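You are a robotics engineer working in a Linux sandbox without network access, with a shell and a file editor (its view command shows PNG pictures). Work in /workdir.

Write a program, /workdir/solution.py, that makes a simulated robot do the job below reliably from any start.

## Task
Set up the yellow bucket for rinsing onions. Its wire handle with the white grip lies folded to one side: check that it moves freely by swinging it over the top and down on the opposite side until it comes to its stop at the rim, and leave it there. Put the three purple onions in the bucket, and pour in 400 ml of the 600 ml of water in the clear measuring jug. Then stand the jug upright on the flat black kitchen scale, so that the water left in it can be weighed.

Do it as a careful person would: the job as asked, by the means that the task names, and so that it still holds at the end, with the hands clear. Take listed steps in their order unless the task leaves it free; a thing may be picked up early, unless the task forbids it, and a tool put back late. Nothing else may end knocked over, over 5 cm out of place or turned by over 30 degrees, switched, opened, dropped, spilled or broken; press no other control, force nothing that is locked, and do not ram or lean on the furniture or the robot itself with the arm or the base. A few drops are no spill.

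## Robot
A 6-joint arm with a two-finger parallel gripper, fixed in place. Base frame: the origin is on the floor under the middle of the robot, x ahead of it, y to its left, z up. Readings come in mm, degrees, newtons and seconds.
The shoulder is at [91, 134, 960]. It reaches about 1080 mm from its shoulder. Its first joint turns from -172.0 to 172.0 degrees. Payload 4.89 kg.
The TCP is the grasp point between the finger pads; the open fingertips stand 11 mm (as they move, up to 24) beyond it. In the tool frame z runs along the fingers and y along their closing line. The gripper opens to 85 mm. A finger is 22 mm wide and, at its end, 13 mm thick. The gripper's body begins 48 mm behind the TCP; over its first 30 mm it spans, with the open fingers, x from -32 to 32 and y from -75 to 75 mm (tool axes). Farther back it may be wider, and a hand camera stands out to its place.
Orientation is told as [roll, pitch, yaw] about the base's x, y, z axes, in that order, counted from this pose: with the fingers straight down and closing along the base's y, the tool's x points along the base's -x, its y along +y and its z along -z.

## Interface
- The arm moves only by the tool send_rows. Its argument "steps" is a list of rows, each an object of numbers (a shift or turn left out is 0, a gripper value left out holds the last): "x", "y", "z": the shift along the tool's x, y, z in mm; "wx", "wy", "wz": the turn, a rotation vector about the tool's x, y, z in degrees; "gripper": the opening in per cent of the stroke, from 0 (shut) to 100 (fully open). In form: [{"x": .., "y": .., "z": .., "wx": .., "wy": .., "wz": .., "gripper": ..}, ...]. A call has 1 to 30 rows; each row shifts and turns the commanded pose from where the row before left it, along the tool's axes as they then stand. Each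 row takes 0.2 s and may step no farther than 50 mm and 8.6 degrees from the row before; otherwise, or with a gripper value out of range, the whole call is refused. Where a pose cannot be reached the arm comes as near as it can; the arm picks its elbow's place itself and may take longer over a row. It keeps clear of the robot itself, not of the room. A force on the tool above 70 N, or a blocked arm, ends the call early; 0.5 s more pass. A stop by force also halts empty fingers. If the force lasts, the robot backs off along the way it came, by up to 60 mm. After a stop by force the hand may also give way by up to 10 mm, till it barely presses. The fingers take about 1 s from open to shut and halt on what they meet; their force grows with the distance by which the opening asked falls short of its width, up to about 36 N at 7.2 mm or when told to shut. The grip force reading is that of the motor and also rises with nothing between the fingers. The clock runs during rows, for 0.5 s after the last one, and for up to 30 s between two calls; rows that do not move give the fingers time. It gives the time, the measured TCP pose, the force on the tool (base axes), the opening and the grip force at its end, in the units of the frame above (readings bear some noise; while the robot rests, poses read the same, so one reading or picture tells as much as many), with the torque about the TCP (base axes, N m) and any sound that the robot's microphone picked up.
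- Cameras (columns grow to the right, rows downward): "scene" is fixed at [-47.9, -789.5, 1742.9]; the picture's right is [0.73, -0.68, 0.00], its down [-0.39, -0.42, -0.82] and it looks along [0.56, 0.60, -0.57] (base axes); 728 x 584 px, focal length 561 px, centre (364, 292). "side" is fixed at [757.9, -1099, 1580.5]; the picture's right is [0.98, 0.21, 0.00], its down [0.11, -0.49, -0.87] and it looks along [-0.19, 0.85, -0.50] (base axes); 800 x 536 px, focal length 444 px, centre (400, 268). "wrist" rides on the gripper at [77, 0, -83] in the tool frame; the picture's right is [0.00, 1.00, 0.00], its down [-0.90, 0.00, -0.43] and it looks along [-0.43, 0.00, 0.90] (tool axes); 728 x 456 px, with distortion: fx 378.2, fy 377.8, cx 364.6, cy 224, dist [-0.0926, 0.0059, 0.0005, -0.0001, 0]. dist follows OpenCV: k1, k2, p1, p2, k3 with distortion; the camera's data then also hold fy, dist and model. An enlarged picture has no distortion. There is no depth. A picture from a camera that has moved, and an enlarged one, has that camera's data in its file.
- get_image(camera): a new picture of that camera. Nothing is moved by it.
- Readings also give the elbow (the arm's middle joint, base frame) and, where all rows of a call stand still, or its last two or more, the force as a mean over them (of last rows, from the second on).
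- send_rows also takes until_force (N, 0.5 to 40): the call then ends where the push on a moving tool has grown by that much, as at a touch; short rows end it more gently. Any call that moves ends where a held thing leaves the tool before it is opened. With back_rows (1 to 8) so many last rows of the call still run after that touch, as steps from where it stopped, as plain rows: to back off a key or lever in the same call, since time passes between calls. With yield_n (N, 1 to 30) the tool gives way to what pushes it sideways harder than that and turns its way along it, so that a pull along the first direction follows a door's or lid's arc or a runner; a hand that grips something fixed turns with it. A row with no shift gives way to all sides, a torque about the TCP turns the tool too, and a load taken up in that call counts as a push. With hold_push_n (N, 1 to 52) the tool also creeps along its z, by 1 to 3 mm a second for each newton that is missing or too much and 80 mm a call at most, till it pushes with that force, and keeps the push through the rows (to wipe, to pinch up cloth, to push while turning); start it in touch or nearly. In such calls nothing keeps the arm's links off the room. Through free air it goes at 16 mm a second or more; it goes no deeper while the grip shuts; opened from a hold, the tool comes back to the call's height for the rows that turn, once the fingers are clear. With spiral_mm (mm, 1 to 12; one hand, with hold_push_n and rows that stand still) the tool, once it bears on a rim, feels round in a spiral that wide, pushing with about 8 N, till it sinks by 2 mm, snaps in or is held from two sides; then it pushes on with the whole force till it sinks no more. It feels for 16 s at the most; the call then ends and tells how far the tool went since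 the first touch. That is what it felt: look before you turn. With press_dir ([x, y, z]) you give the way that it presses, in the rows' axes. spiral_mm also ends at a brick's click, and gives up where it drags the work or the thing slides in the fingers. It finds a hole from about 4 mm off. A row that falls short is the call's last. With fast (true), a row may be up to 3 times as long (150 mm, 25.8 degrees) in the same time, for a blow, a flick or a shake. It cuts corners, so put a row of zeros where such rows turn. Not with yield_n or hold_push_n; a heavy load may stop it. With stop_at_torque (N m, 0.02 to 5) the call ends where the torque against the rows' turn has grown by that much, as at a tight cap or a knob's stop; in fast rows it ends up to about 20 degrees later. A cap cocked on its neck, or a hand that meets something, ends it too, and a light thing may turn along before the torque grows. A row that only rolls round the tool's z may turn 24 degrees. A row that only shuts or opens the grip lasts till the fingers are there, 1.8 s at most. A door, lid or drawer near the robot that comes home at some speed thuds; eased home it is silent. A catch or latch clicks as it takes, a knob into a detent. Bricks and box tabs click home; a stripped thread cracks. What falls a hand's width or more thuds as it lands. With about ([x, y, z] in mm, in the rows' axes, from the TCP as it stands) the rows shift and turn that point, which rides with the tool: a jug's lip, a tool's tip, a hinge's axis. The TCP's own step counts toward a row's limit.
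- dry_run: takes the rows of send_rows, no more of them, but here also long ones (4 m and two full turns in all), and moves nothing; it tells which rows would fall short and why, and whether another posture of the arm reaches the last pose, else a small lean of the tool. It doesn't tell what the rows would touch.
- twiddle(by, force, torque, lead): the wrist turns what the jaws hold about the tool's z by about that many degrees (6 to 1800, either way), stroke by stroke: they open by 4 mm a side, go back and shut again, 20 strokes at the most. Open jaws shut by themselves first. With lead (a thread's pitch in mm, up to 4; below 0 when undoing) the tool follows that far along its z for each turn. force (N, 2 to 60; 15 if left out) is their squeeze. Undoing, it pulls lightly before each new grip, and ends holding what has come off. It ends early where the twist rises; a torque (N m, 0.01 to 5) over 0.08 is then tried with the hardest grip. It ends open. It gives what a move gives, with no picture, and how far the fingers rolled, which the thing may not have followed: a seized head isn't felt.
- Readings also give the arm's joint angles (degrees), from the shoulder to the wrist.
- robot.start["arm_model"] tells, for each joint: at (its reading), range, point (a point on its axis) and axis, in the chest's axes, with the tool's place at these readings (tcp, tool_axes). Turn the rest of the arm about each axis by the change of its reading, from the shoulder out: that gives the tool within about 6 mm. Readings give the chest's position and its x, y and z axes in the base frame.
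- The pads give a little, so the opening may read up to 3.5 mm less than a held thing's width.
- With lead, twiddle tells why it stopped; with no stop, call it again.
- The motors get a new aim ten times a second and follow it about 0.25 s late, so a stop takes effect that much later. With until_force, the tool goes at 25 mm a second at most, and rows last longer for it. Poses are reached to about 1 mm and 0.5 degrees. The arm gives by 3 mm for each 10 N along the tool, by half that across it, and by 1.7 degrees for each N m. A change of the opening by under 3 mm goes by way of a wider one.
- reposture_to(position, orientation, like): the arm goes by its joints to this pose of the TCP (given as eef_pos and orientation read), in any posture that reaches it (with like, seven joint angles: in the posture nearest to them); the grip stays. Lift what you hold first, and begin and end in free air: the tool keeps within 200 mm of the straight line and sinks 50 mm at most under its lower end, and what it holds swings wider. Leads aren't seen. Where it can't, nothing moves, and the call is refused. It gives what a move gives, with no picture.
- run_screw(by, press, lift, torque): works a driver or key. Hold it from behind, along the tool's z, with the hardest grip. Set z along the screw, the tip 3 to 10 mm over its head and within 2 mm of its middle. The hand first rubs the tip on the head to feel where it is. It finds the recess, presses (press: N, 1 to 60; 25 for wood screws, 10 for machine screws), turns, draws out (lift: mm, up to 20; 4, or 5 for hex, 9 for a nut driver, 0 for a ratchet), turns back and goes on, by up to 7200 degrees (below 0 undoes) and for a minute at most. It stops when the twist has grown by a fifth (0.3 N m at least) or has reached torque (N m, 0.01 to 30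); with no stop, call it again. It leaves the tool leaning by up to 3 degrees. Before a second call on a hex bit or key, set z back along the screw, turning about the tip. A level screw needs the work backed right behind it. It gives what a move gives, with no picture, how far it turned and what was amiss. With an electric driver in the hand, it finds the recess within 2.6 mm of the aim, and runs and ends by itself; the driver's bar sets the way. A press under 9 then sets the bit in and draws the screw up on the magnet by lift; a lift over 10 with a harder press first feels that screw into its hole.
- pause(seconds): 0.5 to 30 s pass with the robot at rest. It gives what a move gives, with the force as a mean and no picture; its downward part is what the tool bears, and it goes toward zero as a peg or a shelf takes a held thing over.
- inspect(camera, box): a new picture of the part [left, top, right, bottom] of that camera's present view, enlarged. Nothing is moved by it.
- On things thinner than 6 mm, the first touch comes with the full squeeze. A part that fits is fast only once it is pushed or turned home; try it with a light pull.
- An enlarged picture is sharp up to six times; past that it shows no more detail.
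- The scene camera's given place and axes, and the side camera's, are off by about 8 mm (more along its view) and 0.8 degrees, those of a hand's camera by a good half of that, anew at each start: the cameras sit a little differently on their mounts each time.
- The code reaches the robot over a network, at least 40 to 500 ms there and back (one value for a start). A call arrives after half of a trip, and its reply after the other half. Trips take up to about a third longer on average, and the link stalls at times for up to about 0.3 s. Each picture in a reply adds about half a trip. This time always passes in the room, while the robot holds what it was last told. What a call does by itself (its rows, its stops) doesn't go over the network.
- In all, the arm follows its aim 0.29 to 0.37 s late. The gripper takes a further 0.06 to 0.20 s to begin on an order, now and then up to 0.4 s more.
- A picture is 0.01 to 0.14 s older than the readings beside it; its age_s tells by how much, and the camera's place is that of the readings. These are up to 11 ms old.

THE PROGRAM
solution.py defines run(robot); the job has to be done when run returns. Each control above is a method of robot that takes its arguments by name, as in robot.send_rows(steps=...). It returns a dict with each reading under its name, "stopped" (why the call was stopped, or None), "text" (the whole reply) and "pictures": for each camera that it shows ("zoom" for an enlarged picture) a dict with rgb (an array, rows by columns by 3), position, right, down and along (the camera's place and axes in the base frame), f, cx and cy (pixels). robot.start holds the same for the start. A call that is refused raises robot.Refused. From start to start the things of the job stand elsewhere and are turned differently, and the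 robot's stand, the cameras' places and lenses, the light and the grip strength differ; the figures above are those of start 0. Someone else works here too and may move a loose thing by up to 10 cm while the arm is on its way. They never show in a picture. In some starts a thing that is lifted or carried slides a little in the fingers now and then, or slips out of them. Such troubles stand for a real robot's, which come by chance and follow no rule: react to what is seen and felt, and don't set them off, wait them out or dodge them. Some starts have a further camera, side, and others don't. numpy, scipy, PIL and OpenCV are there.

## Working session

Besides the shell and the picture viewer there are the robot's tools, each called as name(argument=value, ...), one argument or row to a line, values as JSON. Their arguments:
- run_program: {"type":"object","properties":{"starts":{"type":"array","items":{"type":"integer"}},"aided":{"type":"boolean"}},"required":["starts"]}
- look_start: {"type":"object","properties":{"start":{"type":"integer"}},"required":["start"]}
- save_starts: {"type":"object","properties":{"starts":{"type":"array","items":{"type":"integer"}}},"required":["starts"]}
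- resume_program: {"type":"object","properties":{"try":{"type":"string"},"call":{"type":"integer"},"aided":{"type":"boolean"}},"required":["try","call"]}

Start 0 reads:
t: 0.0
eef_pos: [383.1, 62.1, 1401.8]
orientation: [0.0, 0.0, 0.0]
wrist_force: [0.3, -0.9, 0.3]
wrist_torque: [-0.01, 0.01, -0.02]
gripper_width: 84.8
gripper_force: 0.1
joint angles: [-13.2, -11.7, 0.0, 58.6, 46.9, 90.0, -13.2]
elbow: [-21.7, 24.9, 1375.2]
chest position: [0.1, 0.1, 960.1]
chest axes: [[1.0, 0.0, 0.0], [0.0, 1.0, 0.0], [0.0, 0.0, 1.0]]
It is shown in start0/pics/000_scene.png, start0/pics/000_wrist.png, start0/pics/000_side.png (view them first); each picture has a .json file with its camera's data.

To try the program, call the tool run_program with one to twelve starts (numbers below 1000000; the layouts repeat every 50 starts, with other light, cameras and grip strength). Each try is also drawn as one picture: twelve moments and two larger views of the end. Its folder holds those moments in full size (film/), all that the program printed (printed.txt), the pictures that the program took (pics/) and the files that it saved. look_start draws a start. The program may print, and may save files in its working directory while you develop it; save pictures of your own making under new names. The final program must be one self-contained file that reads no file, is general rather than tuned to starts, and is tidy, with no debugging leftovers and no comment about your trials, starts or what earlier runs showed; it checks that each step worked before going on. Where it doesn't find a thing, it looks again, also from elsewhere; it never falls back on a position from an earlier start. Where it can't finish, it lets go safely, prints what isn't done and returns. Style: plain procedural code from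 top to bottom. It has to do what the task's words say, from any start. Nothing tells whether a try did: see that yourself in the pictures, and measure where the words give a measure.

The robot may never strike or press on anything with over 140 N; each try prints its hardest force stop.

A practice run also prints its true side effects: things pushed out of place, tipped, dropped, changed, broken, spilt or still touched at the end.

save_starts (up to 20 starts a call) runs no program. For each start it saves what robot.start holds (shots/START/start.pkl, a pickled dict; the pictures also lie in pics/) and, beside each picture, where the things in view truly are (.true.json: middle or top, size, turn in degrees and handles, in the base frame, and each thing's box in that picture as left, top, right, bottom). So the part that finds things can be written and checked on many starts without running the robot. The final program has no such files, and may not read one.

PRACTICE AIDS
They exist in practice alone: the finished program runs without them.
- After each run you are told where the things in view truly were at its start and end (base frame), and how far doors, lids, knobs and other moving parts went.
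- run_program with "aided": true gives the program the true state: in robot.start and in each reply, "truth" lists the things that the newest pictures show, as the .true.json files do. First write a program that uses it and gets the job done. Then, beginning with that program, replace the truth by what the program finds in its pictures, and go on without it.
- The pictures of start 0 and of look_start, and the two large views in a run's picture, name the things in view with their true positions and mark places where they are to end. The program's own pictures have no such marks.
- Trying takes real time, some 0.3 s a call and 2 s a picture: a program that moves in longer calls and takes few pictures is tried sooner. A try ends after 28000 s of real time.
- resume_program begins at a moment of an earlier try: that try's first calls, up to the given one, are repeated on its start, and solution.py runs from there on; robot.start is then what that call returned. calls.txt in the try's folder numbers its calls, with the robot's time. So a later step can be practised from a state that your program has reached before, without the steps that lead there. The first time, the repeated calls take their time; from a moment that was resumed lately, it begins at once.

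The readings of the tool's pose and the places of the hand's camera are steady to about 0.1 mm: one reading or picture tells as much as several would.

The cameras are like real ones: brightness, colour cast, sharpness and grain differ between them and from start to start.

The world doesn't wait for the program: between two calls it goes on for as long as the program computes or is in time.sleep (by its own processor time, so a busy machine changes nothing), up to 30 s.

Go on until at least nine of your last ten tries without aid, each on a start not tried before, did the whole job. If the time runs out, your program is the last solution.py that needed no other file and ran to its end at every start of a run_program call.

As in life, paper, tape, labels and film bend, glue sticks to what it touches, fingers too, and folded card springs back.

```bash
cd /workdir; ls -laR . | head -50; cat start0/pics/*.json; nproc; free -g; python3 -c "import cv2, scipy, numpy; print(cv2.__version__, scipy.__version__, numpy.__version__)"; pip list 2>/dev/null
```

```text
.:
total 16
drwxr-xr-x  4 agent agent 4096 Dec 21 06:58 .
drwxr-xr-x 22 root  root  4096 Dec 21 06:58 ..
drwxr-xr-x  2 agent agent 4096 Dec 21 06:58 pics
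drwxr-xr-x  3 agent agent 4096 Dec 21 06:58 start0

./pics:
total 8
drwxr-xr-x 2 agent agent 4096 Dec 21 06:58 .
drwxr-xr-x 4 agent agent 4096 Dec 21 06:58 ..

./start0:
total 12
drwxr-xr-x 3 agent agent 4096 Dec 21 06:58 .
drwxr-xr-x 4 agent agent 4096 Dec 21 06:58 ..
drwxr-xr-x 2 agent agent 4096 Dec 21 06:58 pics

./start0/pics:
total 1648
drwxr-xr-x 2 agent agent   4096 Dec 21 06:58 .
drwxr-xr-x 3 agent agent   4096 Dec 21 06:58 ..
-rw-r--r-- 1 agent agent    197 Jan  1  1970 000_scene.json
-rw-r--r-- 1 agent agent 623154 Jan  1  1970 000_scene.png
-rw-r--r-- 1 agent agent    195 Jan  1  1970 000_side.json
-rw-r--r-- 1 agent agent 609357 Jan  1  1970 000_side.png
-rw-r--r-- 1 agent agent    269 Jan  1  1970 000_wrist.json
-rw-r--r-- 1 agent agent 430002 Jan  1  1970 000_wrist.png
{"position": [-47.9, -789.5, 1742.9], "right": [0.7297, -0.6838, 0.0], "down": [-0.3903, -0.4165, -0.8211], "along": [0.5615, 0.5992, -0.5707], "f": 561.0, "cx": 364.0, "cy": 292.0, "age_s": 0.082}{"position": [757.9, -1099.0, 1580.5], "right": [0.9768, 0.214, 0.0], "down": [0.1063, -0.4855, -0.8677], "along": [-0.1857, 0.8476, -0.497], "f": 443.5, "cx": 400.0, "cy": 268.0, "age_s": 0.123}{"position": [305.9, 62.5, 1483.9], "right": [-0.0012, 1.0, 0.0001], "down": [0.9027, 0.001, 0.4304], "along": [0.4304, 0.0006, -0.9027], "f": 378.2, "cx": 364.6, "cy": 224.0, "fy": 377.8, "dist": [-0.0926, 0.0059, 0.0005, -0.0001, 0], "model": "radial", "age_s": 0.03}2
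               total        used        free      shared  buff/cache   available
Mem:               3           0           3           0           0           3
Swap:              0           0           0
4.12.0 1.16.1 2.3.5
```

View /workdir/start0/pics/000_scene.png

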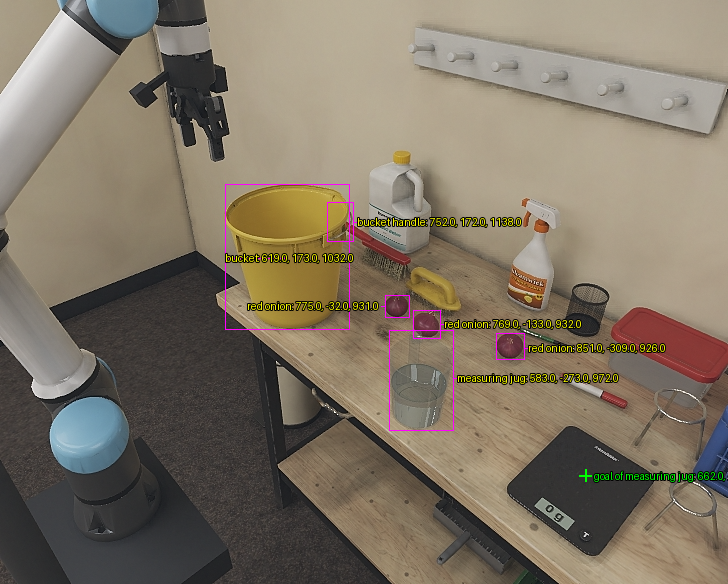

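View /workdir/start0/pics/000_wrist.png

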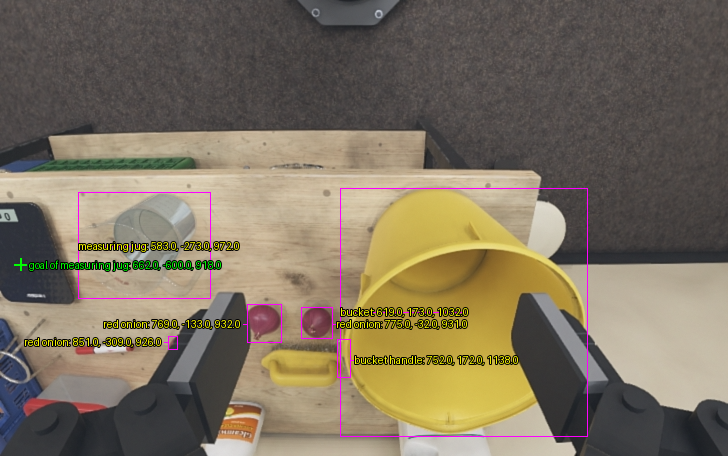

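View /workdir/start0/pics/000_side.png

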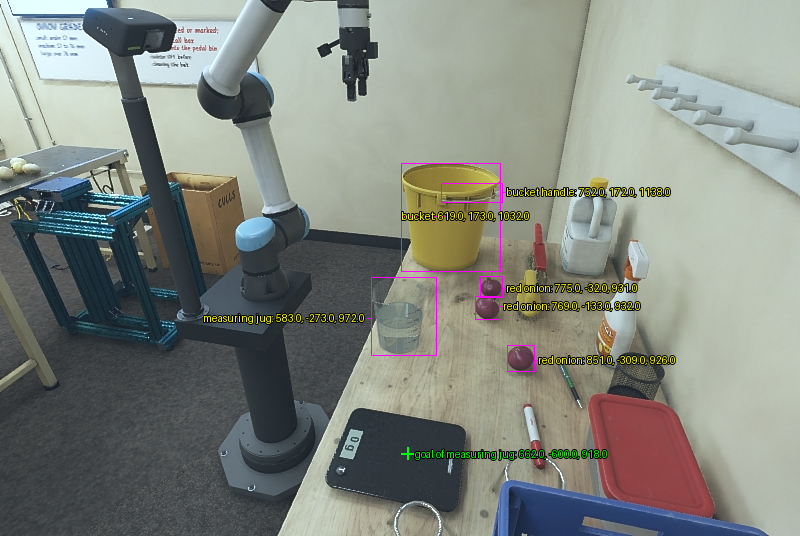

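save_starts(
  starts=[0,1,2,3,4,5,6,7,8,9,10,11,12,13,14,15,16,17,18,19],
)

```text
shots/0: start.pkl, pics/000_scene.true.json, pics/000_wrist.true.json, pics/000_side.true.json
shots/1: start.pkl, pics/000_scene.true.json, pics/000_wrist.true.json, pics/000_side.true.json
shots/2: start.pkl, pics/000_scene.true.json, pics/000_wrist.true.json, pics/000_side.true.json
shots/3: start.pkl, pics/000_scene.true.json, pics/000_wrist.true.json, pics/000_side.true.json
shots/4: start.pkl, pics/000_scene.true.json, pics/000_wrist.true.json, pics/000_side.true.json
shots/5: start.pkl, pics/000_scene.true.json, pics/000_wrist.true.json, pics/000_side.true.json
shots/6: start.pkl, pics/000_scene.true.json, pics/000_wrist.true.json, pics/000_side.true.json
shots/7: start.pkl, pics/000_scene.true.json, pics/000_wrist.true.json, pics/000_side.true.json
shots/8: start.pkl, pics/000_scene.true.json, pics/000_wrist.true.json, pics/000_side.true.json
shots/9: start.pkl, pics/000_scene.true.json, pics/000_wrist.true.json, pics/000_side.true.json
shots/10: start.pkl, pics/000_scene.true.json, pics/000_wrist.true.json, pics/000_side.true.json
shots/11: start.pkl, pics/000_scene.true.json, pics/000_wrist.true.json, pics/000_side.true.json
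shots/12: start.pkl, pics/000_scene.true.json, pics/000_wrist.true.json, pics/000_side.true.json
shots/13: start.pkl, pics/000_scene.true.json, pics/000_wrist.true.json, pics/000_side.true.json
shots/14: start.pkl, pics/000_scene.true.json, pics/000_wrist.true.json, pics/000_side.true.json
shots/15: start.pkl, pics/000_scene.true.json, pics/000_wrist.true.json, pics/000_side.true.json
shots/16: start.pkl, pics/000_scene.true.json, pics/000_wrist.true.json, pics/000_side.true.json
shots/17: start.pkl, pics/000_scene.true.json, pics/000_wrist.true.json, pics/000_side.true.json
shots/18: start.pkl, pics/000_scene.true.json, pics/000_wrist.true.json, pics/000_side.true.json
shots/19: start.pkl, pics/000_scene.true.json, pics/000_wrist.true.json, pics/000_side.true.json
```

```bash
cd /workdir; ls -R shots/0; cat shots/0/pics/*.true.json; python3 -c "
import pickle
d=pickle.load(open('shots/0/start.pkl','rb'))
for k,v in d.items():
    if k=='pictures':
        for c,p in v.items(): print(c,{a:(b.shape if a=='rgb' else b) for a,b in p.items()})
    else: print(k,repr(v))
"
```

```text
shots/0:
pics
start.pkl

shots/0/pics:
000_scene.json
000_scene.png
000_scene.true.json
000_side.json
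000_side.png
000_side.true.json
000_wrist.json
000_wrist.png
000_wrist.true.json
{"time_s": 0.0, "things": [{"name": "bucket handle", "centre": [752.0, 172.0, 1138.0], "handles": [[765.0, 172.0, 1137.0]], "moves": "turns", "axis": [-0.01, -1.0, 0.0], "pivot": [619.0, 173.0, 1145.0], "now": -93.0, "shut_open": [93.0, -93.0], "box": [327, 202, 353, 241]}, {"name": "red onion", "centre": [769.0, -133.0, 932.0], "size": [64.0, 66.0, 64.0], "yaw": -38.0, "tilt": 0, "foot_top_z": [900.0, 964.0], "box": [413, 310, 440, 338]}, {"name": "bucket", "centre": [619.0, 173.0, 1032.0], "size": [280.0, 276.0, 265.0], "yaw": -90.0, "tilt": 0, "foot_top_z": [900.0, 1165.0], "box": [225, 184, 349, 329]}, {"name": "red onion", "centre": [775.0, -32.0, 931.0], "size": [58.0, 59.0, 62.0], "yaw": 8.0, "tilt": 0, "foot_top_z": [900.0, 962.0], "box": [385, 295, 409, 317]}, {"name": "red onion", "centre": [851.0, -309.0, 926.0], "size": [60.0, 56.0, 52.0], "yaw": 114.0, "tilt": 0, "foot_top_z": [900.0, 953.0], "box": [496, 333, 524, 359]}, {"name": "measuring jug", "centre": [583.0, -273.0, 972.0], "size": [173.0, 120.0, 145.0], "yaw": 48.0, "tilt": 0, "foot_top_z": [900.0, 1045.0], "handles": [[637.0, -213.0, 980.0]], "box": [389, 330, 453, 430]}, {"name": "kitchen scale pan", "top": [662.0, -600.0, 918.0], "size": [146.0, 140.0], "yaw": -90.0}]}{"time_s": 0.0, "things": [{"name": "bucket handle", "centre": [752.0, 172.0, 1138.0], "handles": [[765.0, 172.0, 1137.0]], "moves": "turns", "axis": [-0.01, -1.0, 0.0], "pivot": [619.0, 173.0, 1145.0], "now": -93.0, "shut_open": [93.0, -93.0], "box": [441, 183, 502, 202]}, {"name": "red onion", "centre": [769.0, -133.0, 932.0], "size": [64.0, 66.0, 64.0], "yaw": -38.0, "tilt": 0, "foot_top_z": [900.0, 964.0], "box": [475, 296, 499, 319]}, {"name": "bucket",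 "centre": [619.0, 173.0, 1032.0], "size": [280.0, 276.0, 265.0], "yaw": -90.0, "tilt": 0, "foot_top_z": [900.0, 1165.0], "box": [401, 163, 500, 271]}, {"name": "red onion", "centre": [775.0, -32.0, 931.0], "size": [58.0, 59.0, 62.0], "yaw": 8.0, "tilt": 0, "foot_top_z": [900.0, 962.0], "box": [480, 276, 502, 297]}, {"name": "red onion", "centre": [851.0, -309.0, 926.0], "size": [60.0, 56.0, 52.0], "yaw": 114.0, "tilt": 0, "foot_top_z": [900.0, 953.0], "box": [507, 345, 534, 371]}, {"name": "measuring jug", "centre": [583.0, -273.0, 972.0], "size": [173.0, 120.0, 145.0], "yaw": 48.0, "tilt": 0, "foot_top_z": [900.0, 1045.0], "handles": [[637.0, -213.0, 980.0]], "box": [371, 277, 436, 355]}, {"name": "kitchen scale pan", "top": [662.0, -600.0, 918.0], "size": [146.0, 140.0], "yaw": -90.0}]}{"time_s": 0.0, "things": [{"name": "bucket handle", "centre": [752.0, 172.0, 1138.0], "handles": [[765.0, 172.0, 1137.0]], "moves": "turns", "axis": [-0.01, -1.0, 0.0], "pivot": [619.0, 173.0, 1145.0], "now": -93.0, "shut_open": [93.0, -93.0], "box": [337, 339, 350, 377]}, {"name": "red onion", "centre": [769.0, -133.0, 932.0], "size": [64.0, 66.0, 64.0], "yaw": -38.0, "tilt": 0, "foot_top_z": [900.0, 964.0], "box": [247, 304, 281, 342]}, {"name": "bucket", "centre": [619.0, 173.0, 1032.0], "size": [280.0, 276.0, 265.0], "yaw": -90.0, "tilt": 0, "foot_top_z": [900.0, 1165.0], "box": [340, 188, 587, 436]}, {"name": "red onion", "centre": [775.0, -32.0, 931.0], "size": [58.0, 59.0, 62.0], "yaw": 8.0, "tilt": 0, "foot_top_z": [900.0, 962.0], "box": [301, 307, 332, 338]}, {"name": "red onion", "centre": [851.0, -309.0, 926.0], "size": [60.0, 56.0, 52.0], "yaw": 114.0, "tilt": 0, "foot_top_z": [900.0, 953.0], "box": [168, 336, 177, 349]}, {"name": "measuring jug", "centre": [583.0, -273.0,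 972.0], "size": [173.0, 120.0, 145.0], "yaw": 48.0, "tilt": 0, "foot_top_z": [900.0, 1045.0], "handles": [[637.0, -213.0, 980.0]], "box": [78, 192, 210, 298]}, {"name": "kitchen scale pan", "top": [662.0, -600.0, 918.0], "size": [146.0, 140.0], "yaw": -90.0}]}stopped None
text 't: 0.0\neef_pos: [383.1, 62.1, 1401.8]\norientation: [0.0, 0.0, 0.0]\nwrist_force: [0.3, -0.9, 0.3]\nwrist_torque: [-0.01, 0.01, -0.02]\ngripper_width: 84.8\ngripper_force: 0.1\njoint angles: [-13.2, -11.7, 0.0, 58.6, 46.9, 90.0, -13.2]\nelbow: [-21.7, 24.9, 1375.2]\nchest position: [0.1, 0.1, 960.1]\nchest axes: [[1.0, 0.0, 0.0], [0.0, 1.0, 0.0], [0.0, 0.0, 1.0]]'
t 0.0
eef_pos [383.1, 62.1, 1401.8]
orientation [0.0, 0.0, 0.0]
wrist_force [0.3, -0.9, 0.3]
wrist_torque [-0.01, 0.01, -0.02]
gripper_width 84.8
gripper_force 0.1
joint angles [-13.2, -11.7, 0.0, 58.6, 46.9, 90.0, -13.2]
elbow [-21.7, 24.9, 1375.2]
chest position [0.1, 0.1, 960.1]
chest axes [[1.0, 0.0, 0.0], [0.0, 1.0, 0.0], [0.0, 0.0, 1.0]]
scene {'position': array([ -47.9, -789.5, 1742.9]), 'right': array([ 0.7297, -0.6838,  0.    ]), 'down': array([-0.3903, -0.4165, -0.8211]), 'along': array([ 0.5615,  0.5992, -0.5707]), 'f': 561.0, 'cx': 364.0, 'cy': 292.0, 'age_s': 0.082, 'rgb': (584, 728, 3)}
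wrist {'position': array([ 305.9,   62.5, 1483.9]), 'right': array([-1.2e-03,  1.0e+00,  1.0e-04]), 'down': array([0.9027, 0.001 , 0.4304]), 'along': array([ 4.304e-01,  6.000e-04, -9.027e-01]), 'f': 378.2, 'cx': 364.6, 'cy': 224.0, 'fy': 377.8, 'dist': array([-0.0926,  0.0059,  0.0005, -0.0001,  0.    ]), 'model': 'radial', 'age_s': 0.03, 'rgb': (456, 728, 3)}
side {'position': array([  757.9, -1099. ,  1580.5]), 'right': array([0.9768, 0.214 , 0.    ]), 'down': array([ 0.1063, -0.4855, -0.8677]), 'along': array([-0.1857,  0.8476, -0.497 ]), 'f': 443.5, 'cx': 400.0, 'cy': 268.0, 'age_s': 0.123, 'rgb': (536, 800, 3)}
arm_model {'at': [-13.17, -11.66, 0.0, 58.6, 46.94, 90.0, -13.18], 'range': [[-170.0, 170.0], [-95.0, 112.0], [0.0, 0.0], [2.0, 164.0], [-66.0, 273.0], [-170.0, 170.0], [-175.0, 175.0]], 'point': [[60.0, 0.0, 0.0], [91.4, 134.4, 0.0], [91.4, 134.4, 0.0], [-22.1, 26.4, 416.2], [256.8, -38.9, 683.9], [285.7, 84.8, 683.9], [383.1, 62.0, 583.9]], 'axis': [[0.0, 0.0, 1.0], [0.2279, 0.9737, 0.0], [0.0, 0.0, 0.0], [0.2279, 0.9737, 0.0], [-0.2279, -0.9737, 0.0], [-0.9737, 0.2279, 0.0], [0.0, 0.0, -1.0]], 'slides': [False, False, False, False, False, False, False], 'tcp': [383.1, 62.0, 441.8], 'tool_axes': [[-1.0, 0.0, 0.0], [0.0, 1.0, 0.0], [0.0, 0.0, -1.0]]}
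```

save_starts(
  starts=[20,21,22,23,24,25,26,27,28,29,30,31,32,33,34,35,36,37,38,39],
)

```text
shots/20: start.pkl, pics/000_scene.true.json, pics/000_wrist.true.json, pics/000_side.true.json
shots/21: start.pkl, pics/000_scene.true.json, pics/000_wrist.true.json, pics/000_side.true.json
shots/22: start.pkl, pics/000_scene.true.json, pics/000_wrist.true.json, pics/000_side.true.json
shots/23: start.pkl, pics/000_scene.true.json, pics/000_wrist.true.json, pics/000_side.true.json
shots/24: start.pkl, pics/000_scene.true.json, pics/000_wrist.true.json, pics/000_side.true.json
shots/25: start.pkl, pics/000_scene.true.json, pics/000_wrist.true.json, pics/000_side.true.json
shots/26: start.pkl, pics/000_scene.true.json, pics/000_wrist.true.json, pics/000_side.true.json
shots/27: start.pkl, pics/000_scene.true.json, pics/000_wrist.true.json, pics/000_side.true.json
shots/28: start.pkl, pics/000_scene.true.json, pics/000_wrist.true.json, pics/000_side.true.json
shots/29: start.pkl, pics/000_scene.true.json, pics/000_wrist.true.json, pics/000_side.true.json
shots/30: start.pkl, pics/000_scene.true.json, pics/000_wrist.true.json, pics/000_side.true.json
shots/31: start.pkl, pics/000_scene.true.json, pics/000_wrist.true.json, pics/000_side.true.json
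shots/32: start.pkl, pics/000_scene.true.json, pics/000_wrist.true.json, pics/000_side.true.json
shots/33: start.pkl, pics/000_scene.true.json, pics/000_wrist.true.json, pics/000_side.true.json
shots/34: start.pkl, pics/000_scene.true.json, pics/000_wrist.true.json, pics/000_side.true.json
shots/35: start.pkl, pics/000_scene.true.json, pics/000_wrist.true.json, pics/000_side.true.json
shots/36: start.pkl, pics/000_scene.true.json, pics/000_wrist.true.json, pics/000_side.true.json
shots/37: start.pkl, pics/000_scene.true.json, pics/000_wrist.true.json, pics/000_side.true.json
shots/38: start.pkl, pics/000_scene.true.json, pics/000_wrist.true.json, pics/000_side.true.json
shots/39: start.pkl, pics/000_scene.true.json, pics/000_wrist.true.json, pics/000_side.true.json
```

save_starts(
  starts=[40,41,42,43,44,45,46,47,48,49],
)

```text
shots/40: start.pkl, pics/000_scene.true.json, pics/000_wrist.true.json, pics/000_side.true.json
shots/41: start.pkl, pics/000_scene.true.json, pics/000_wrist.true.json, pics/000_side.true.json
shots/42: start.pkl, pics/000_scene.true.json, pics/000_wrist.true.json, pics/000_side.true.json
shots/43: start.pkl, pics/000_scene.true.json, pics/000_wrist.true.json, pics/000_side.true.json
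shots/44: start.pkl, pics/000_scene.true.json, pics/000_wrist.true.json, pics/000_side.true.json
shots/45: start.pkl, pics/000_scene.true.json, pics/000_wrist.true.json, pics/000_side.true.json
shots/46: start.pkl, pics/000_scene.true.json, pics/000_wrist.true.json, pics/000_side.true.json
shots/47: start.pkl, pics/000_scene.true.json, pics/000_wrist.true.json, pics/000_side.true.json
shots/48: start.pkl, pics/000_scene.true.json, pics/000_wrist.true.json, pics/000_side.true.json
shots/49: start.pkl, pics/000_scene.true.json, pics/000_wrist.true.json, pics/000_side.true.json
```

```bash
cd /workdir; cat > summ.py <<'E'
import pickle,json,glob,os,numpy as np
for s in range(50):
    if not os.path.exists(f'shots/{s}'): continue
    d=pickle.load(open(f'shots/{s}/start.pkl','rb'))
    t=json.load(open(f'shots/{s}/pics/000_scene.true.json'))['things']
    print(s,d['eef_pos'],d['orientation'],list(d['pictures']),d['chest position'],d['arm_model']['point'][1], 'scene',d['pictures']['scene']['position'],d['pictures']['scene']['f'])
    for o in sorted(t,key=lambda o:o['name']):
        print('    ',{k:v for k,v in o.items() if k not in('box','moves','tilt')})
E
python3 summ.py | head -130
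```

```text
0 [383.1, 62.1, 1401.8] [0.0, 0.0, 0.0] ['scene', 'wrist', 'side'] [0.1, 0.1, 960.1] [91.4, 134.4, 0.0] scene [ -47.9 -789.5 1742.9] 561.0
     {'name': 'bucket', 'centre': [619.0, 173.0, 1032.0], 'size': [280.0, 276.0, 265.0], 'yaw': -90.0, 'foot_top_z': [900.0, 1165.0]}
     {'name': 'bucket handle', 'centre': [752.0, 172.0, 1138.0], 'handles': [[765.0, 172.0, 1137.0]], 'axis': [-0.01, -1.0, 0.0], 'pivot': [619.0, 173.0, 1145.0], 'now': -93.0, 'shut_open': [93.0, -93.0]}
     {'name': 'kitchen scale pan', 'top': [662.0, -600.0, 918.0], 'size': [146.0, 140.0], 'yaw': -90.0}
     {'name': 'measuring jug', 'centre': [583.0, -273.0, 972.0], 'size': [173.0, 120.0, 145.0], 'yaw': 48.0, 'foot_top_z': [900.0, 1045.0], 'handles': [[637.0, -213.0, 980.0]]}
     {'name': 'red onion', 'centre': [769.0, -133.0, 932.0], 'size': [64.0, 66.0, 64.0], 'yaw': -38.0, 'foot_top_z': [900.0, 964.0]}
     {'name': 'red onion', 'centre': [775.0, -32.0, 931.0], 'size': [58.0, 59.0, 62.0], 'yaw': 8.0, 'foot_top_z': [900.0, 962.0]}
     {'name': 'red onion', 'centre': [851.0, -309.0, 926.0], 'size': [60.0, 56.0, 52.0], 'yaw': 114.0, 'foot_top_z': [900.0, 953.0]}
1 [305.9, 238.7, 1426.7] [0.0, 0.0, 0.0] ['scene', 'wrist', 'side'] [0.0, -0.0, 960.0] [10.3, 128.7, 0.0] scene [ 906.4 -748.4 1928.3] 513.4
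     {'name': 'bucket', 'centre': [614.0, 297.0, 1032.0], 'size': [280.0, 276.0, 265.0], 'yaw': -167.0, 'foot_top_z': [900.0, 1165.0]}
     {'name': 'bucket handle', 'centre': [643.0, 167.0, 1138.0], 'handles': [[646.0, 155.0, 1137.0]], 'axis': [-0.98, -0.22, 0.0], 'pivot': [614.0, 297.0, 1145.0], 'now': -93.0, 'shut_open': [93.0, -93.0]}
     {'name': 'kitchen scale pan', 'top': [612.0, -500.0, 918.0], 'size': [146.0, 140.0], 'yaw': -90.0}
     {'name': 'measuring jug', 'centre': [645.0, -266.0, 972.0], 'size': [173.0, 120.0, 145.0], 'yaw': 23.0, 'foot_top_z': [900.0, 1045.0], 'handles': [[720.0, -235.0, 980.0]]}
     {'name': 'red onion', 'centre': [490.0, 51.0, 932.0], 'size': [64.0, 66.0, 64.0], 'yaw': 85.0, 'foot_top_z': [900.0, 964.0]}
     {'name': 'red onion', 'centre': [692.0, -97.0, 931.0], 'size': [58.0, 59.0, 62.0], 'yaw': -174.0, 'foot_top_z': [900.0, 962.0]}
     {'name': 'red onion', 'centre': [913.0, -40.0, 926.0], 'size': [60.0, 56.0, 52.0], 'yaw': -13.0, 'foot_top_z': [900.0, 953.0]}
2 [385.2, 45.2, 1401.9] [0.0, 0.0, 0.0] ['scene', 'wrist', 'side'] [-0.1, 0.2, 960.0] [98.4, 132.5, 0.0] scene [ 694.9 -833.9 1867.4] 460.8
     {'name': 'bucket', 'centre': [638.0, 203.0, 1032.0], 'size': [280.0, 276.0, 265.0], 'yaw': -115.0, 'foot_top_z': [900.0, 1165.0]}
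     {'name': 'bucket handle', 'centre': [758.0, 147.0, 1138.0], 'handles': [[770.0, 141.0, 1137.0]], 'axis': [-0.42, -0.91, 0.0], 'pivot': [638.0, 203.0, 1145.0], 'now': -93.0, 'shut_open': [93.0, -93.0]}
     {'name': 'kitchen scale pan', 'top': [662.0, -500.0, 918.0], 'size': [146.0, 140.0], 'yaw': -90.0}
     {'name': 'measuring jug', 'centre': [571.0, -300.0, 972.0], 'size': [173.0, 120.0, 145.0], 'yaw': 99.0, 'foot_top_z': [900.0, 1045.0], 'handles': [[558.0, -220.0, 980.0]]}
     {'name': 'red onion', 'centre': [529.0, -136.0, 932.0], 'size': [64.0, 66.0, 64.0], 'yaw': 55.0, 'foot_top_z': [900.0, 964.0]}
     {'name': 'red onion', 'centre': [745.0, -86.0, 931.0], 'size': [58.0, 59.0, 62.0], 'yaw': -36.0, 'foot_top_z': [900.0, 962.0]}
     {'name': 'red onion', 'centre': [845.0, -186.0, 926.0], 'size': [60.0, 56.0, 52.0], 'yaw': 162.0, 'foot_top_z': [900.0, 953.0]}
3 [267.7, -280.8, 1401.8] [0.0, 0.0, 0.0] ['scene', 'wrist', 'side'] [0.1, 0.1, 960.0] [193.9, 33.3, 0.0] scene [  708.9 -1271.5  1929. ] 638.0
     {'name': 'bucket', 'centre': [569.0, 236.0, 1032.0], 'size': [280.0, 276.0, 265.0], 'yaw': 171.0, 'foot_top_z': [900.0, 1165.0]}
     {'name': 'bucket handle', 'centre': [549.0, 105.0, 1138.0], 'handles': [[547.0, 92.0, 1137.0]], 'axis': [-0.99, 0.15, 0.0], 'pivot': [569.0, 236.0, 1145.0], 'now': -93.0, 'shut_open': [93.0, -93.0]}
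     {'name': 'kitchen scale pan', 'top': [612.0, -550.0, 918.0], 'size': [146.0, 140.0], 'yaw': -90.0}
     {'name': 'measuring jug', 'centre': [629.0, -359.0, 972.0], 'size': [173.0, 120.0, 145.0], 'yaw': -13.0, 'foot_top_z': [900.0, 1045.0], 'handles': [[707.0, -378.0, 980.0]]}
     {'name': 'red onion', 'centre': [567.0, -171.0, 932.0], 'size': [64.0, 66.0, 64.0], 'yaw': -12.0, 'foot_top_z': [900.0, 964.0]}
     {'name': 'red onion', 'centre': [653.0, -12.0, 931.0], 'size': [58.0, 59.0, 62.0], 'yaw': -102.0, 'foot_top_z': [900.0, 962.0]}
     {'name': 'red onion', 'centre': [770.0, -146.0, 926.0], 'size': [60.0, 56.0, 52.0], 'yaw': 165.0, 'foot_top_z': [900.0, 953.0]}
4 [385.4, 47.8, 1402.1] [0.0, -0.1, 0.0] ['scene', 'wrist', 'side'] [0.0, -0.1, 960.0] [97.4, 132.8, 0.0] scene [ 686.2  472.1 2035.7] 521.6
     {'name': 'bucket', 'centre': [529.0, 240.0, 1032.0], 'size': [280.0, 276.0, 265.0], 'yaw': -104.0, 'foot_top_z': [900.0, 1165.0]}
     {'name': 'bucket handle', 'centre': [658.0, 209.0, 1138.0], 'handles': [[671.0, 206.0, 1137.0]], 'axis': [-0.23, -0.97, 0.0], 'pivot': [529.0, 240.0, 1145.0], 'now': -93.0, 'shut_open': [93.0, -93.0]}
     {'name': 'kitchen scale pan', 'top': [562.0, -550.0, 918.0], 'size': [146.0, 140.0], 'yaw': -90.0}
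     {'name': 'measuring jug', 'centre': [550.0, -340.0, 972.0], 'size': [173.0, 120.0, 145.0], 'yaw': -177.0, 'foot_top_z': [900.0, 1045.0], 'handles': [[470.0, -345.0, 980.0]]}
     {'name': 'red onion', 'centre': [555.0, -203.0, 932.0], 'size': [64.0, 66.0, 64.0], 'yaw': 0.0, 'foot_top_z': [900.0, 964.0]}
     {'name': 'red onion', 'centre': [450.0, -180.0, 931.0], 'size': [58.0, 59.0, 62.0], 'yaw': 77.0, 'foot_top_z': [900.0, 962.0]}
     {'name': 'red onion', 'centre': [799.0, -155.0, 926.0], 'size': [60.0, 56.0, 52.0], 'yaw': 100.0, 'foot_top_z': [900.0, 953.0]}
5 [281.1, -267.3, 1445.2] [0.0, 0.0, 0.0] ['scene', 'wrist', 'side'] [-0.0, 0.1, 960.0] [192.1, 40.0, 0.0] scene [ 339.2 -835.2 1986.5] 452.5
     {'name': 'bucket', 'centre': [512.0, 217.0, 1032.0], 'size': [280.0, 276.0, 265.0], 'yaw': -91.0, 'foot_top_z': [900.0, 1165.0]}
     {'name': 'bucket handle', 'centre': [645.0, 214.0, 1138.0], 'handles': [[658.0, 214.0, 1137.0]], 'axis': [-0.02, -1.0, 0.0], 'pivot': [512.0, 217.0, 1145.0], 'now': -93.0, 'shut_open': [93.0, -93.0]}
     {'name': 'kitchen scale pan', 'top': [562.0, -600.0, 918.0], 'size': [146.0, 140.0], 'yaw': -90.0}
     {'name': 'measuring jug', 'centre': [576.0, -311.0, 972.0], 'size': [173.0, 120.0, 145.0], 'yaw': 167.0, 'foot_top_z': [900.0, 1045.0], 'handles': [[497.0, -293.0, 980.0]]}
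     {'name': 'red onion', 'centre': [460.0, -90.0, 932.0], 'size': [64.0, 66.0, 64.0], 'yaw': -164.0, 'foot_top_z': [900.0, 964.0]}
     {'name': 'red onion', 'centre': [596.0, -157.0, 931.0], 'size': [58.0, 59.0, 62.0], 'yaw': -69.0, 'foot_top_z': [900.0, 962.0]}
     {'name': 'red onion', 'centre': [674.0, -33.0, 926.0], 'size': [60.0, 56.0, 52.0], 'yaw': 26.0, 'foot_top_z': [900.0, 953.0]}
6 [280.5, -268.1, 1402.1] [0.0, 0.0, 0.0] ['scene', 'wrist', 'side'] [-0.1, -0.0, 959.9] [192.2, 39.7, 0.0] scene [ 828.9 -903.2 1793.2] 486.7
     {'name': 'bucket', 'centre': [602.0, 180.0, 1032.0], 'size': [280.0, 276.0, 265.0], 'yaw': -170.0, 'foot_top_z': [900.0, 1165.0]}
     {'name': 'bucket handle', 'centre': [626.0, 50.0, 1138.0], 'handles': [[629.0, 37.0, 1137.0]], 'axis': [-0.98, -0.18, 0.0], 'pivot': [602.0, 180.0, 1145.0], 'now': -93.0, 'shut_open': [93.0, -93.0]}
     {'name': 'kitchen scale pan', 'top': [612.0, -550.0, 918.0], 'size': [146.0, 140.0], 'yaw': -90.0}
     {'name': 'measuring jug', 'centre': [520.0, -281.0, 972.0], 'size': [173.0, 120.0, 145.0], 'yaw': 49.0, 'foot_top_z': [900.0, 1045.0], 'handles': [[572.0, -220.0, 980.0]]}
     {'name': 'red onion', 'centre': [549.0, -43.0, 932.0], 'size': [64.0, 66.0, 64.0], 'yaw': 144.0, 'foot_top_z': [900.0, 964.0]}
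     {'name': 'red onion', 'centre': [644.0, -35.0, 931.0], 'size': [58.0, 59.0, 62.0], 'yaw': -98.0, 'foot_top_z': [900.0, 962.0]}
     {'name': 'red onion', 'centre': [782.0, -218.0, 926.0], 'size': [60.0, 56.0, 52.0], 'yaw': 164.0, 'foot_top_z': [900.0, 953.0]}
7 [381.9, 68.2, 1401.5] [0.0, 0.0, 0.0] ['scene', 'wrist', 'side'] [0.0, -0.0, 960.0] [89.0, 134.9, 0.0] scene [ 841.3 -953.8 1756.6] 488.5
     {'name': 'bucket', 'centre': [680.0, 170.0, 1032.0], 'size': [280.0, 276.0, 265.0], 'yaw': -180.0, 'foot_top_z': [900.0, 1165.0]}
     {'name': 'bucket handle', 'centre': [680.0, 37.0, 1138.0], 'handles': [[680.0, 24.0, 1137.0]], 'axis': [-1.0, 0.0, 0.0], 'pivot': [680.0, 170.0, 1145.0], 'now': -93.0, 'shut_open': [93.0, -93.0]}
     {'name': 'kitchen scale pan', 'top': [662.0, -550.0, 918.0], 'size': [146.0, 140.0], 'yaw': -90.0}
     {'name': 'measuring jug', 'centre': [624.0, -269.0, 972.0], 'size': [173.0, 120.0, 145.0], 'yaw': 87.0, 'foot_top_z': [900.0, 1045.0], 'handles': [[629.0, -189.0, 980.0]]}
     {'name': 'red onion', 'centre': [568.0, -21.0, 932.0], 'size': [64.0, 66.0, 64.0], 'yaw': -1.0, 'foot_top_z': [900.0, 964.0]}
     {'name': 'red onion', 'centre': [712.0, -23.0, 931.0], 'size': [58.0, 59.0, 62.0], 'yaw': 126.0, 'foot_top_z': [900.0, 962.0]}
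     {'name': 'red onion', 'centre': [850.0, -150.0, 926.0], 'size': [60.0, 56.0, 52.0], 'yaw': -76.0, 'foot_top_z': [900.0, 953.0]}
8 [384.7, 49.7, 1401.6] [0.0, 0.0, 0.0] ['scene', 'wrist', 'side'] [-0.0, -0.0, 959.9] [96.6, 133.0, 0.0] scene [   -4.9 -1201.8  1929. ] 691.4
     {'name': 'bucket', 'centre': [603.0, 66.0, 1032.0], 'size': [280.0, 276.0, 265.0], 'yaw': -89.0, 'foot_top_z': [900.0, 1165.0]}
     {'name': 'bucket handle', 'centre': [736.0, 68.0, 1138.0], 'handles': [[749.0, 68.0, 1137.0]], 'axis': [0.01, -1.0, 0.0], 'pivot': [603.0, 66.0, 1145.0], 'now': -93.0, 'shut_open': [93.0, -93.0]}
     {'name': 'kitchen scale pan', 'top': [612.0, -600.0, 918.0], 'size': [146.0, 140.0], 'yaw': -90.0}
     {'name': 'measuring jug', 'centre': [585.0, -319.0, 972.0], 'size': [173.0, 120.0, 145.0], 'yaw': -79.0, 'foot_top_z': [900.0, 1045.0], 'handles': [[600.0, -398.0, 980.0]]}
     {'name': 'red onion', 'centre': [491.0, -155.0, 932.0], 'size': [64.0, 66.0, 64.0], 'yaw': 53.0, 'foot_top_z': [900.0, 964.0]}
     {'name': 'red onion', 'centre': [591.0, -168.0, 931.0], 'size': [58.0, 59.0, 62.0], 'yaw': -78.0, 'foot_top_z': [900.0, 962.0]}
     {'name': 'red onion', 'centre': [788.0, -341.0, 926.0], 'size': [60.0, 56.0, 52.0], 'yaw': -79.0, 'foot_top_z': [900.0, 953.0]}
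9 [366.6, 127.3, 1444.8] [0.0, 0.0, 0.0] ['scene', 'wrist', 'side'] [-0.0, 0.0, 960.0] [63.1, 138.0, 0.0] scene [ 731.1 -952.2 1841.8] 464.8
     {'name': 'bucket', 'centre': [630.0, 108.0, 1032.0], 'size': [280.0, 276.0, 265.0], 'yaw': -27.0, 'foot_top_z': [900.0, 1165.0]}
     {'name': 'bucket handle', 'centre': [690.0, 226.0, 1138.0], 'handles': [[696.0, 238.0, 1137.0]], 'axis': [0.89, -0.45, 0.0], 'pivot': [630.0, 108.0, 1145.0], 'now': -93.0, 'shut_open': [93.0, -93.0]}
     {'name': 'kitchen scale pan', 'top': [662.0, -600.0, 918.0], 'size': [146.0, 140.0], 'yaw': -90.0}
     {'name': 'measuring jug', 'centre': [633.0, -379.0, 972.0], 'size': [173.0, 120.0, 145.0], 'yaw': -22.0, 'foot_top_z': [900.0, 1045.0], 'handles': [[707.0, -409.0, 980.0]]}
     {'name': 'red onion', 'centre': [618.0, -128.0, 932.0], 'size': [64.0, 66.0, 64.0], 'yaw': -81.0, 'foot_top_z': [900.0, 964.0]}
     {'name': 'red onion', 'centre': [742.0, -244.0, 931.0], 'size': [58.0, 59.0, 62.0], 'yaw': 80.0, 'foot_top_z': [900.0, 962.0]}
     {'name': 'red onion', 'centre': [821.0, -342.0, 926.0], 'size': [60.0, 56.0, 52.0], 'yaw': 1.0, 'foot_top_z': [900.0, 953.0]}
10 [384.5, 51.9, 1401.8] [0.0, 0.0, 0.0] ['scene', 'wrist', 'side'] [-0.0, -0.0, 959.9] [95.7, 133.3, 0.0] scene [ 874.9  476.1 1921.5] 589.5
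     {'name': 'bucket', 'centre': [582.0, 186.0, 1032.0], 'size': [280.0, 276.0, 265.0], 'yaw': -99.0, 'foot_top_z': [900.0, 1165.0]}
     {'name': 'bucket handle', 'centre': [713.0, 164.0, 1138.0], 'handles': [[726.0, 162.0, 1137.0]], 'axis': [-0.16, -0.99, 0.0], 'pivot': [582.0, 186.0, 1145.0], 'now': -93.0, 'shut_open': [93.0, -93.0]}
     {'name': 'kitchen scale pan', 'top': [612.0, -550.0, 918.0], 'size': [146.0, 140.0], 'yaw': -90.0}
     {'name': 'measuring jug', 'centre': [499.0, -304.0, 972.0], 'size': [173.0, 120.0, 145.0], 'yaw': 82.0, 'foot_top_z': [900.0, 1045.0], 'handles': [[510.0, -224.0, 980.0]]}
     {'name': 'red onion', 'centre': [728.0, -47.0, 932.0], 'size': [64.0, 66.0, 64.0], 'yaw': -22.0, 'foot_top_z': [900.0, 964.0]}
     {'name': 'red onion', 'centre': [696.0, -200.0, 931.0], 'size': [58.0, 59.0, 62.0], 'yaw': 100.0, 'foot_top_z': [900.0, 962.0]}
     {'name': 'red onion', 'centre': [828.0, -328.0, 926.0], 'size': [60.0, 56.0, 52.0], 'yaw': -165.0, 'foot_top_z': [900.0, 953.0]}
11 [376.5, -93.4, 1402.1] [0.0, 0.0, 0.0] ['scene', 'wrist', 'side'] [-0.0, 0.1, 960.1] [149.4, 105.1, 0.0] scene [ 623.   581.6 1975.8] 529.0
     {'name': 'bucket', 'centre': [594.0, 243.0, 1032.0], 'size': [280.0, 276.0, 265.0], 'yaw': 12.0, 'foot_top_z': [900.0, 1165.0]}
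     {'name': 'bucket handle', 'centre': [567.0, 373.0, 1138.0], 'handles': [[564.0, 386.0, 1137.0]], 'axis': [0.98, 0.21, 0.0], 'pivot': [594.0, 243.0, 1145.0], 'now': -93.0, 'shut_open': [93.0, -93.0]}
     {'name': 'kitchen scale pan', 'top': [562.0, -550.0, 918.0], 'size': [146.0, 140.0], 'yaw': -90.0}
     {'name': 'measuring jug', 'centre': [592.0, -342.0, 972.0], 'size': [173.0, 120.0, 145.0], 'yaw': 160.0, 'foot_top_z': [900.0, 1045.0], 'handles': [[517.0, -315.0, 980.0]]}
     {'name': 'red onion', 'centre': [674.0, -61.0, 932.0], 'size': [64.0, 66.0, 64.0], 'yaw': -57.0, 'foot_top_z': [900.0, 964.0]}
     {'name': 'red onion', 'centre': [455.0, -156.0, 931.0], 'size': [58.0, 59.0, 62.0], 'yaw': -3.0, 'foot_top_z': [900.0, 962.0]}
     {'name': 'red onion', 'centre': [778.0, -174.0, 926.0], 'size': [60.0, 56.0, 52.0], 'yaw': 18.0, 'foot_top_z': [900.0, 953.0]}
12 [329.9, 204.2, 1439.2] [0.0, 0.0, 0.0] ['scene', 'wrist', 'side'] [-0.0, -0.1, 960.0] [27.1, 134.0, 0.0] scene [ 606.3 -989.6 1735.5] 457.6
     {'name': 'bucket', 'centre': [582.0, 268.0, 1032.0], 'size': [280.0, 276.0, 265.0], 'yaw': -63.0, 'foot_top_z': [900.0, 1165.0]}
     {'name': 'bucket handle', 'centre': [700.0, 329.0, 1138.0], 'handles': [[711.0, 335.0, 1137.0]], 'axis': [0.46, -0.89, 0.0], 'pivot': [582.0, 268.0, 1145.0], 'now': -93.0, 'shut_open': [93.0, -93.0]}
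     {'name': 'kitchen scale pan', 'top': [562.0, -550.0, 918.0], 'size': [146.0, 140.0], 'yaw': -90.0}
     {'name': 'measuring jug', 'centre': [558.0, -240.0, 972.0], 'size': [173.0, 120.0, 145.0], 'yaw': -11.0, 'foot_top_z': [900.0, 1045.0], 'handles': [[637.0, -255.0, 980.0]]}
     {'name': 'red onion', 'centre': [488.0, -59.0, 932.0], 'size': [64.0, 66.0, 64.0], 'yaw': -180.0, 'foot_top_z': [900.0, 964.0]}
     {'name': 'red onion', 'centre': [768.0, -261.0, 931.0], 'size': [58.0, 59.0, 62.0], 'yaw': 163.0, 'foot_top_z': [900.0, 962.0]}
     {'name': 'red onion', 'centre': [803.0, -147.0, 926.0], 'size': [60.0, 56.0, 52.0], 'yaw': 162.0, 'foot_top_z': [900.0, 953.0]}
13 [309.8, -233.7, 1401.9] [0.0, 0.0, 0.0] ['scene', 'wrist', 'side'] [0.1, -0.1, 959.9] [186.2, 55.8, 0.0] scene [ 762.7 -873.4 2316.7] 637.8
     {'name': 'bucket', 'centre': [550.0, 202.0, 1032.0], 'size': [280.0, 276.0, 265.0], 'yaw': 14.0, 'foot_top_z': [900.0, 1165.0]}
     {'name': 'bucket handle', 'centre': [519.0, 331.0, 1138.0], 'handles': [[516.0, 344.0, 1137.0]], 'axis': [0.97, 0.23, 0.0], 'pivot': [550.0, 202.0, 1145.0], 'now': -93.0, 'shut_open': [93.0, -93.0]}
     {'name': 'kitchen scale pan', 'top': [562.0, -550.0, 918.0], 'size': [146.0, 140.0], 'yaw': -90.0}
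     {'name': 'measuring jug', 'centre': [507.0, -260.0, 972.0], 'size': [173.0, 120.0, 145.0], 'yaw': 32.0, 'foot_top_z': [900.0, 1045.0], 'handles': [[576.0, -218.0, 980.0]]}
     {'name': 'red onion', 'centre': [512.0, -66.0, 932.0], 'size': [64.0, 66.0, 64.0], 'yaw': -36.0, 'foot_top_z': [900.0, 964.0]}
     {'name': 'red onion', 'centre': [667.0, -38.0, 931.0], 'size': [58.0, 59.0, 62.0], 'yaw': -86.0, 'foot_top_z': [900.0, 962.0]}
     {'name': 'red onion', 'centre': [688.0, -262.0, 926.0], 'size': [60.0, 56.0, 52.0], 'yaw': -120.0, 'foot_top_z': [900.0, 953.0]}
14 [382.7, 63.5, 1401.7] [0.0, 0.0, 0.0] ['scene', 'wrist', 'side'] [-0.0, -0.1, 959.8] [90.9, 134.5, 0.0] scene [ 129.  -827.7 1837.2] 491.9
     {'name': 'bucket', 'centre': [621.0, 208.0, 1032.0], 'size': [280.0, 276.0, 265.0], 'yaw': -90.0, 'foot_top_z': [900.0, 1165.0]}
     {'name': 'bucket handle', 'centre': [754.0, 209.0, 1138.0], 'handles': [[767.0, 209.0, 1137.0]], 'axis': [0.01, -1.0, 0.0], 'pivot': [621.0, 208.0, 1145.0], 'now': -93.0, 'shut_open': [93.0, -93.0]}
     {'name': 'kitchen scale pan', 'top': [612.0, -550.0, 918.0], 'size': [146.0, 140.0], 'yaw': -90.0}
     {'name': 'measuring jug', 'centre': [673.0, -337.0, 972.0], 'size': [173.0, 120.0, 145.0], 'yaw': -155.0, 'foot_top_z': [900.0, 1045.0], 'handles': [[600.0, -371.0, 980.0]]}
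     {'name': 'red onion', 'centre': [489.0, -142.0, 932.0], 'size': [64.0, 66.0, 64.0], 'yaw': 89.0, 'foot_top_z': [900.0, 964.0]}
     {'name': 'red onion', 'centre': [535.0, 11.0, 931.0], 'size': [58.0, 59.0, 62.0], 'yaw': 108.0, 'foot_top_z': [900.0, 962.0]}
     {'name': 'red onion', 'centre': [668.0, -177.0, 926.0], 'size': [60.0, 56.0, 52.0], 'yaw': 25.0, 'foot_top_z': [900.0, 953.0]}
15 [367.4, -124.5, 1401.8] [0.0, 0.0, 0.0] ['scene', 'wrist', 'side'] [0.0, -0.0, 960.0] [159.1, 96.1, 0.0] scene [ 197.7  583.3 1895.6] 685.6
     {'name': 'bucket', 'centre': [581.0, 271.0, 1032.0], 'size': [280.0, 276.0, 265.0], 'yaw': -92.0, 'foot_top_z': [900.0, 1165.0]}
     {'name': 'bucket handle', 'centre': [714.0, 265.0, 1138.0], 'handles': [[727.0, 265.0, 1137.0]], 'axis': [-0.04, -1.0, 0.0], 'pivot': [581.0, 271.0, 1145.0], 'now': -93.0, 'shut_open': [93.0, -93.0]}
     {'name': 'kitchen scale pan', 'top': [562.0, -550.0, 918.0], 'size': [146.0, 140.0], 'yaw': -90.0}
     {'name': 'measuring jug', 'centre': [601.0, -330.0, 972.0], 'size': [173.0, 120.0, 145.0], 'yaw': 33.0, 'foot_top_z': [900.0, 1045.0], 'handles': [[669.0, -287.0, 980.0]]}
     {'name': 'red onion', 'centre': [436.0, -179.0, 932.0], 'size': [64.0, 66.0, 64.0], 'yaw': 44.0, 'foot_top_z': [900.0, 964.0]}
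     {'name': 'red onion', 'centre': [532.0, -3.0, 931.0], 'size': [58.0, 59.0, 62.0], 'yaw': 115.0, 'foot_top_z': [900.0, 962.0]}
     {'name': 'red onion', 'centre': [903.0, -61.0, 926.0], 'size': [60.0, 56.0, 52.0], 'yaw': 69.0, 'foot_top_z': [900.0, 953.0]}
16 [369.3, 119.1, 1401.7] [0.0, 0.0, 0.0] ['scene', 'wrist', 'side'] [-0.0, 0.0, 959.9] [66.8, 137.8, 0.0] scene [ 893.7 -793.3 1794.3] 496.1
     {'name': 'bucket', 'centre': [588.0, 202.0, 1032.0], 'size': [280.0, 276.0, 265.0], 'yaw': -99.0, 'foot_top_z': [900.0, 1165.0]}Traceback (most recent call last):
  File "/workdir/summ.py", line 8, in <module>
    print('    ',{k:v for k,v in o.items() if k not in('box','moves','tilt')})
    ~~~~~^^^^^^^^^^^^^^^^^^^^^^^^^^^^^^^^^^^^^^^^^^^^^^^^^^^^^^^^^^^^^^^^^^^^^
BrokenPipeError: [Errno 32] Broken pipe
```

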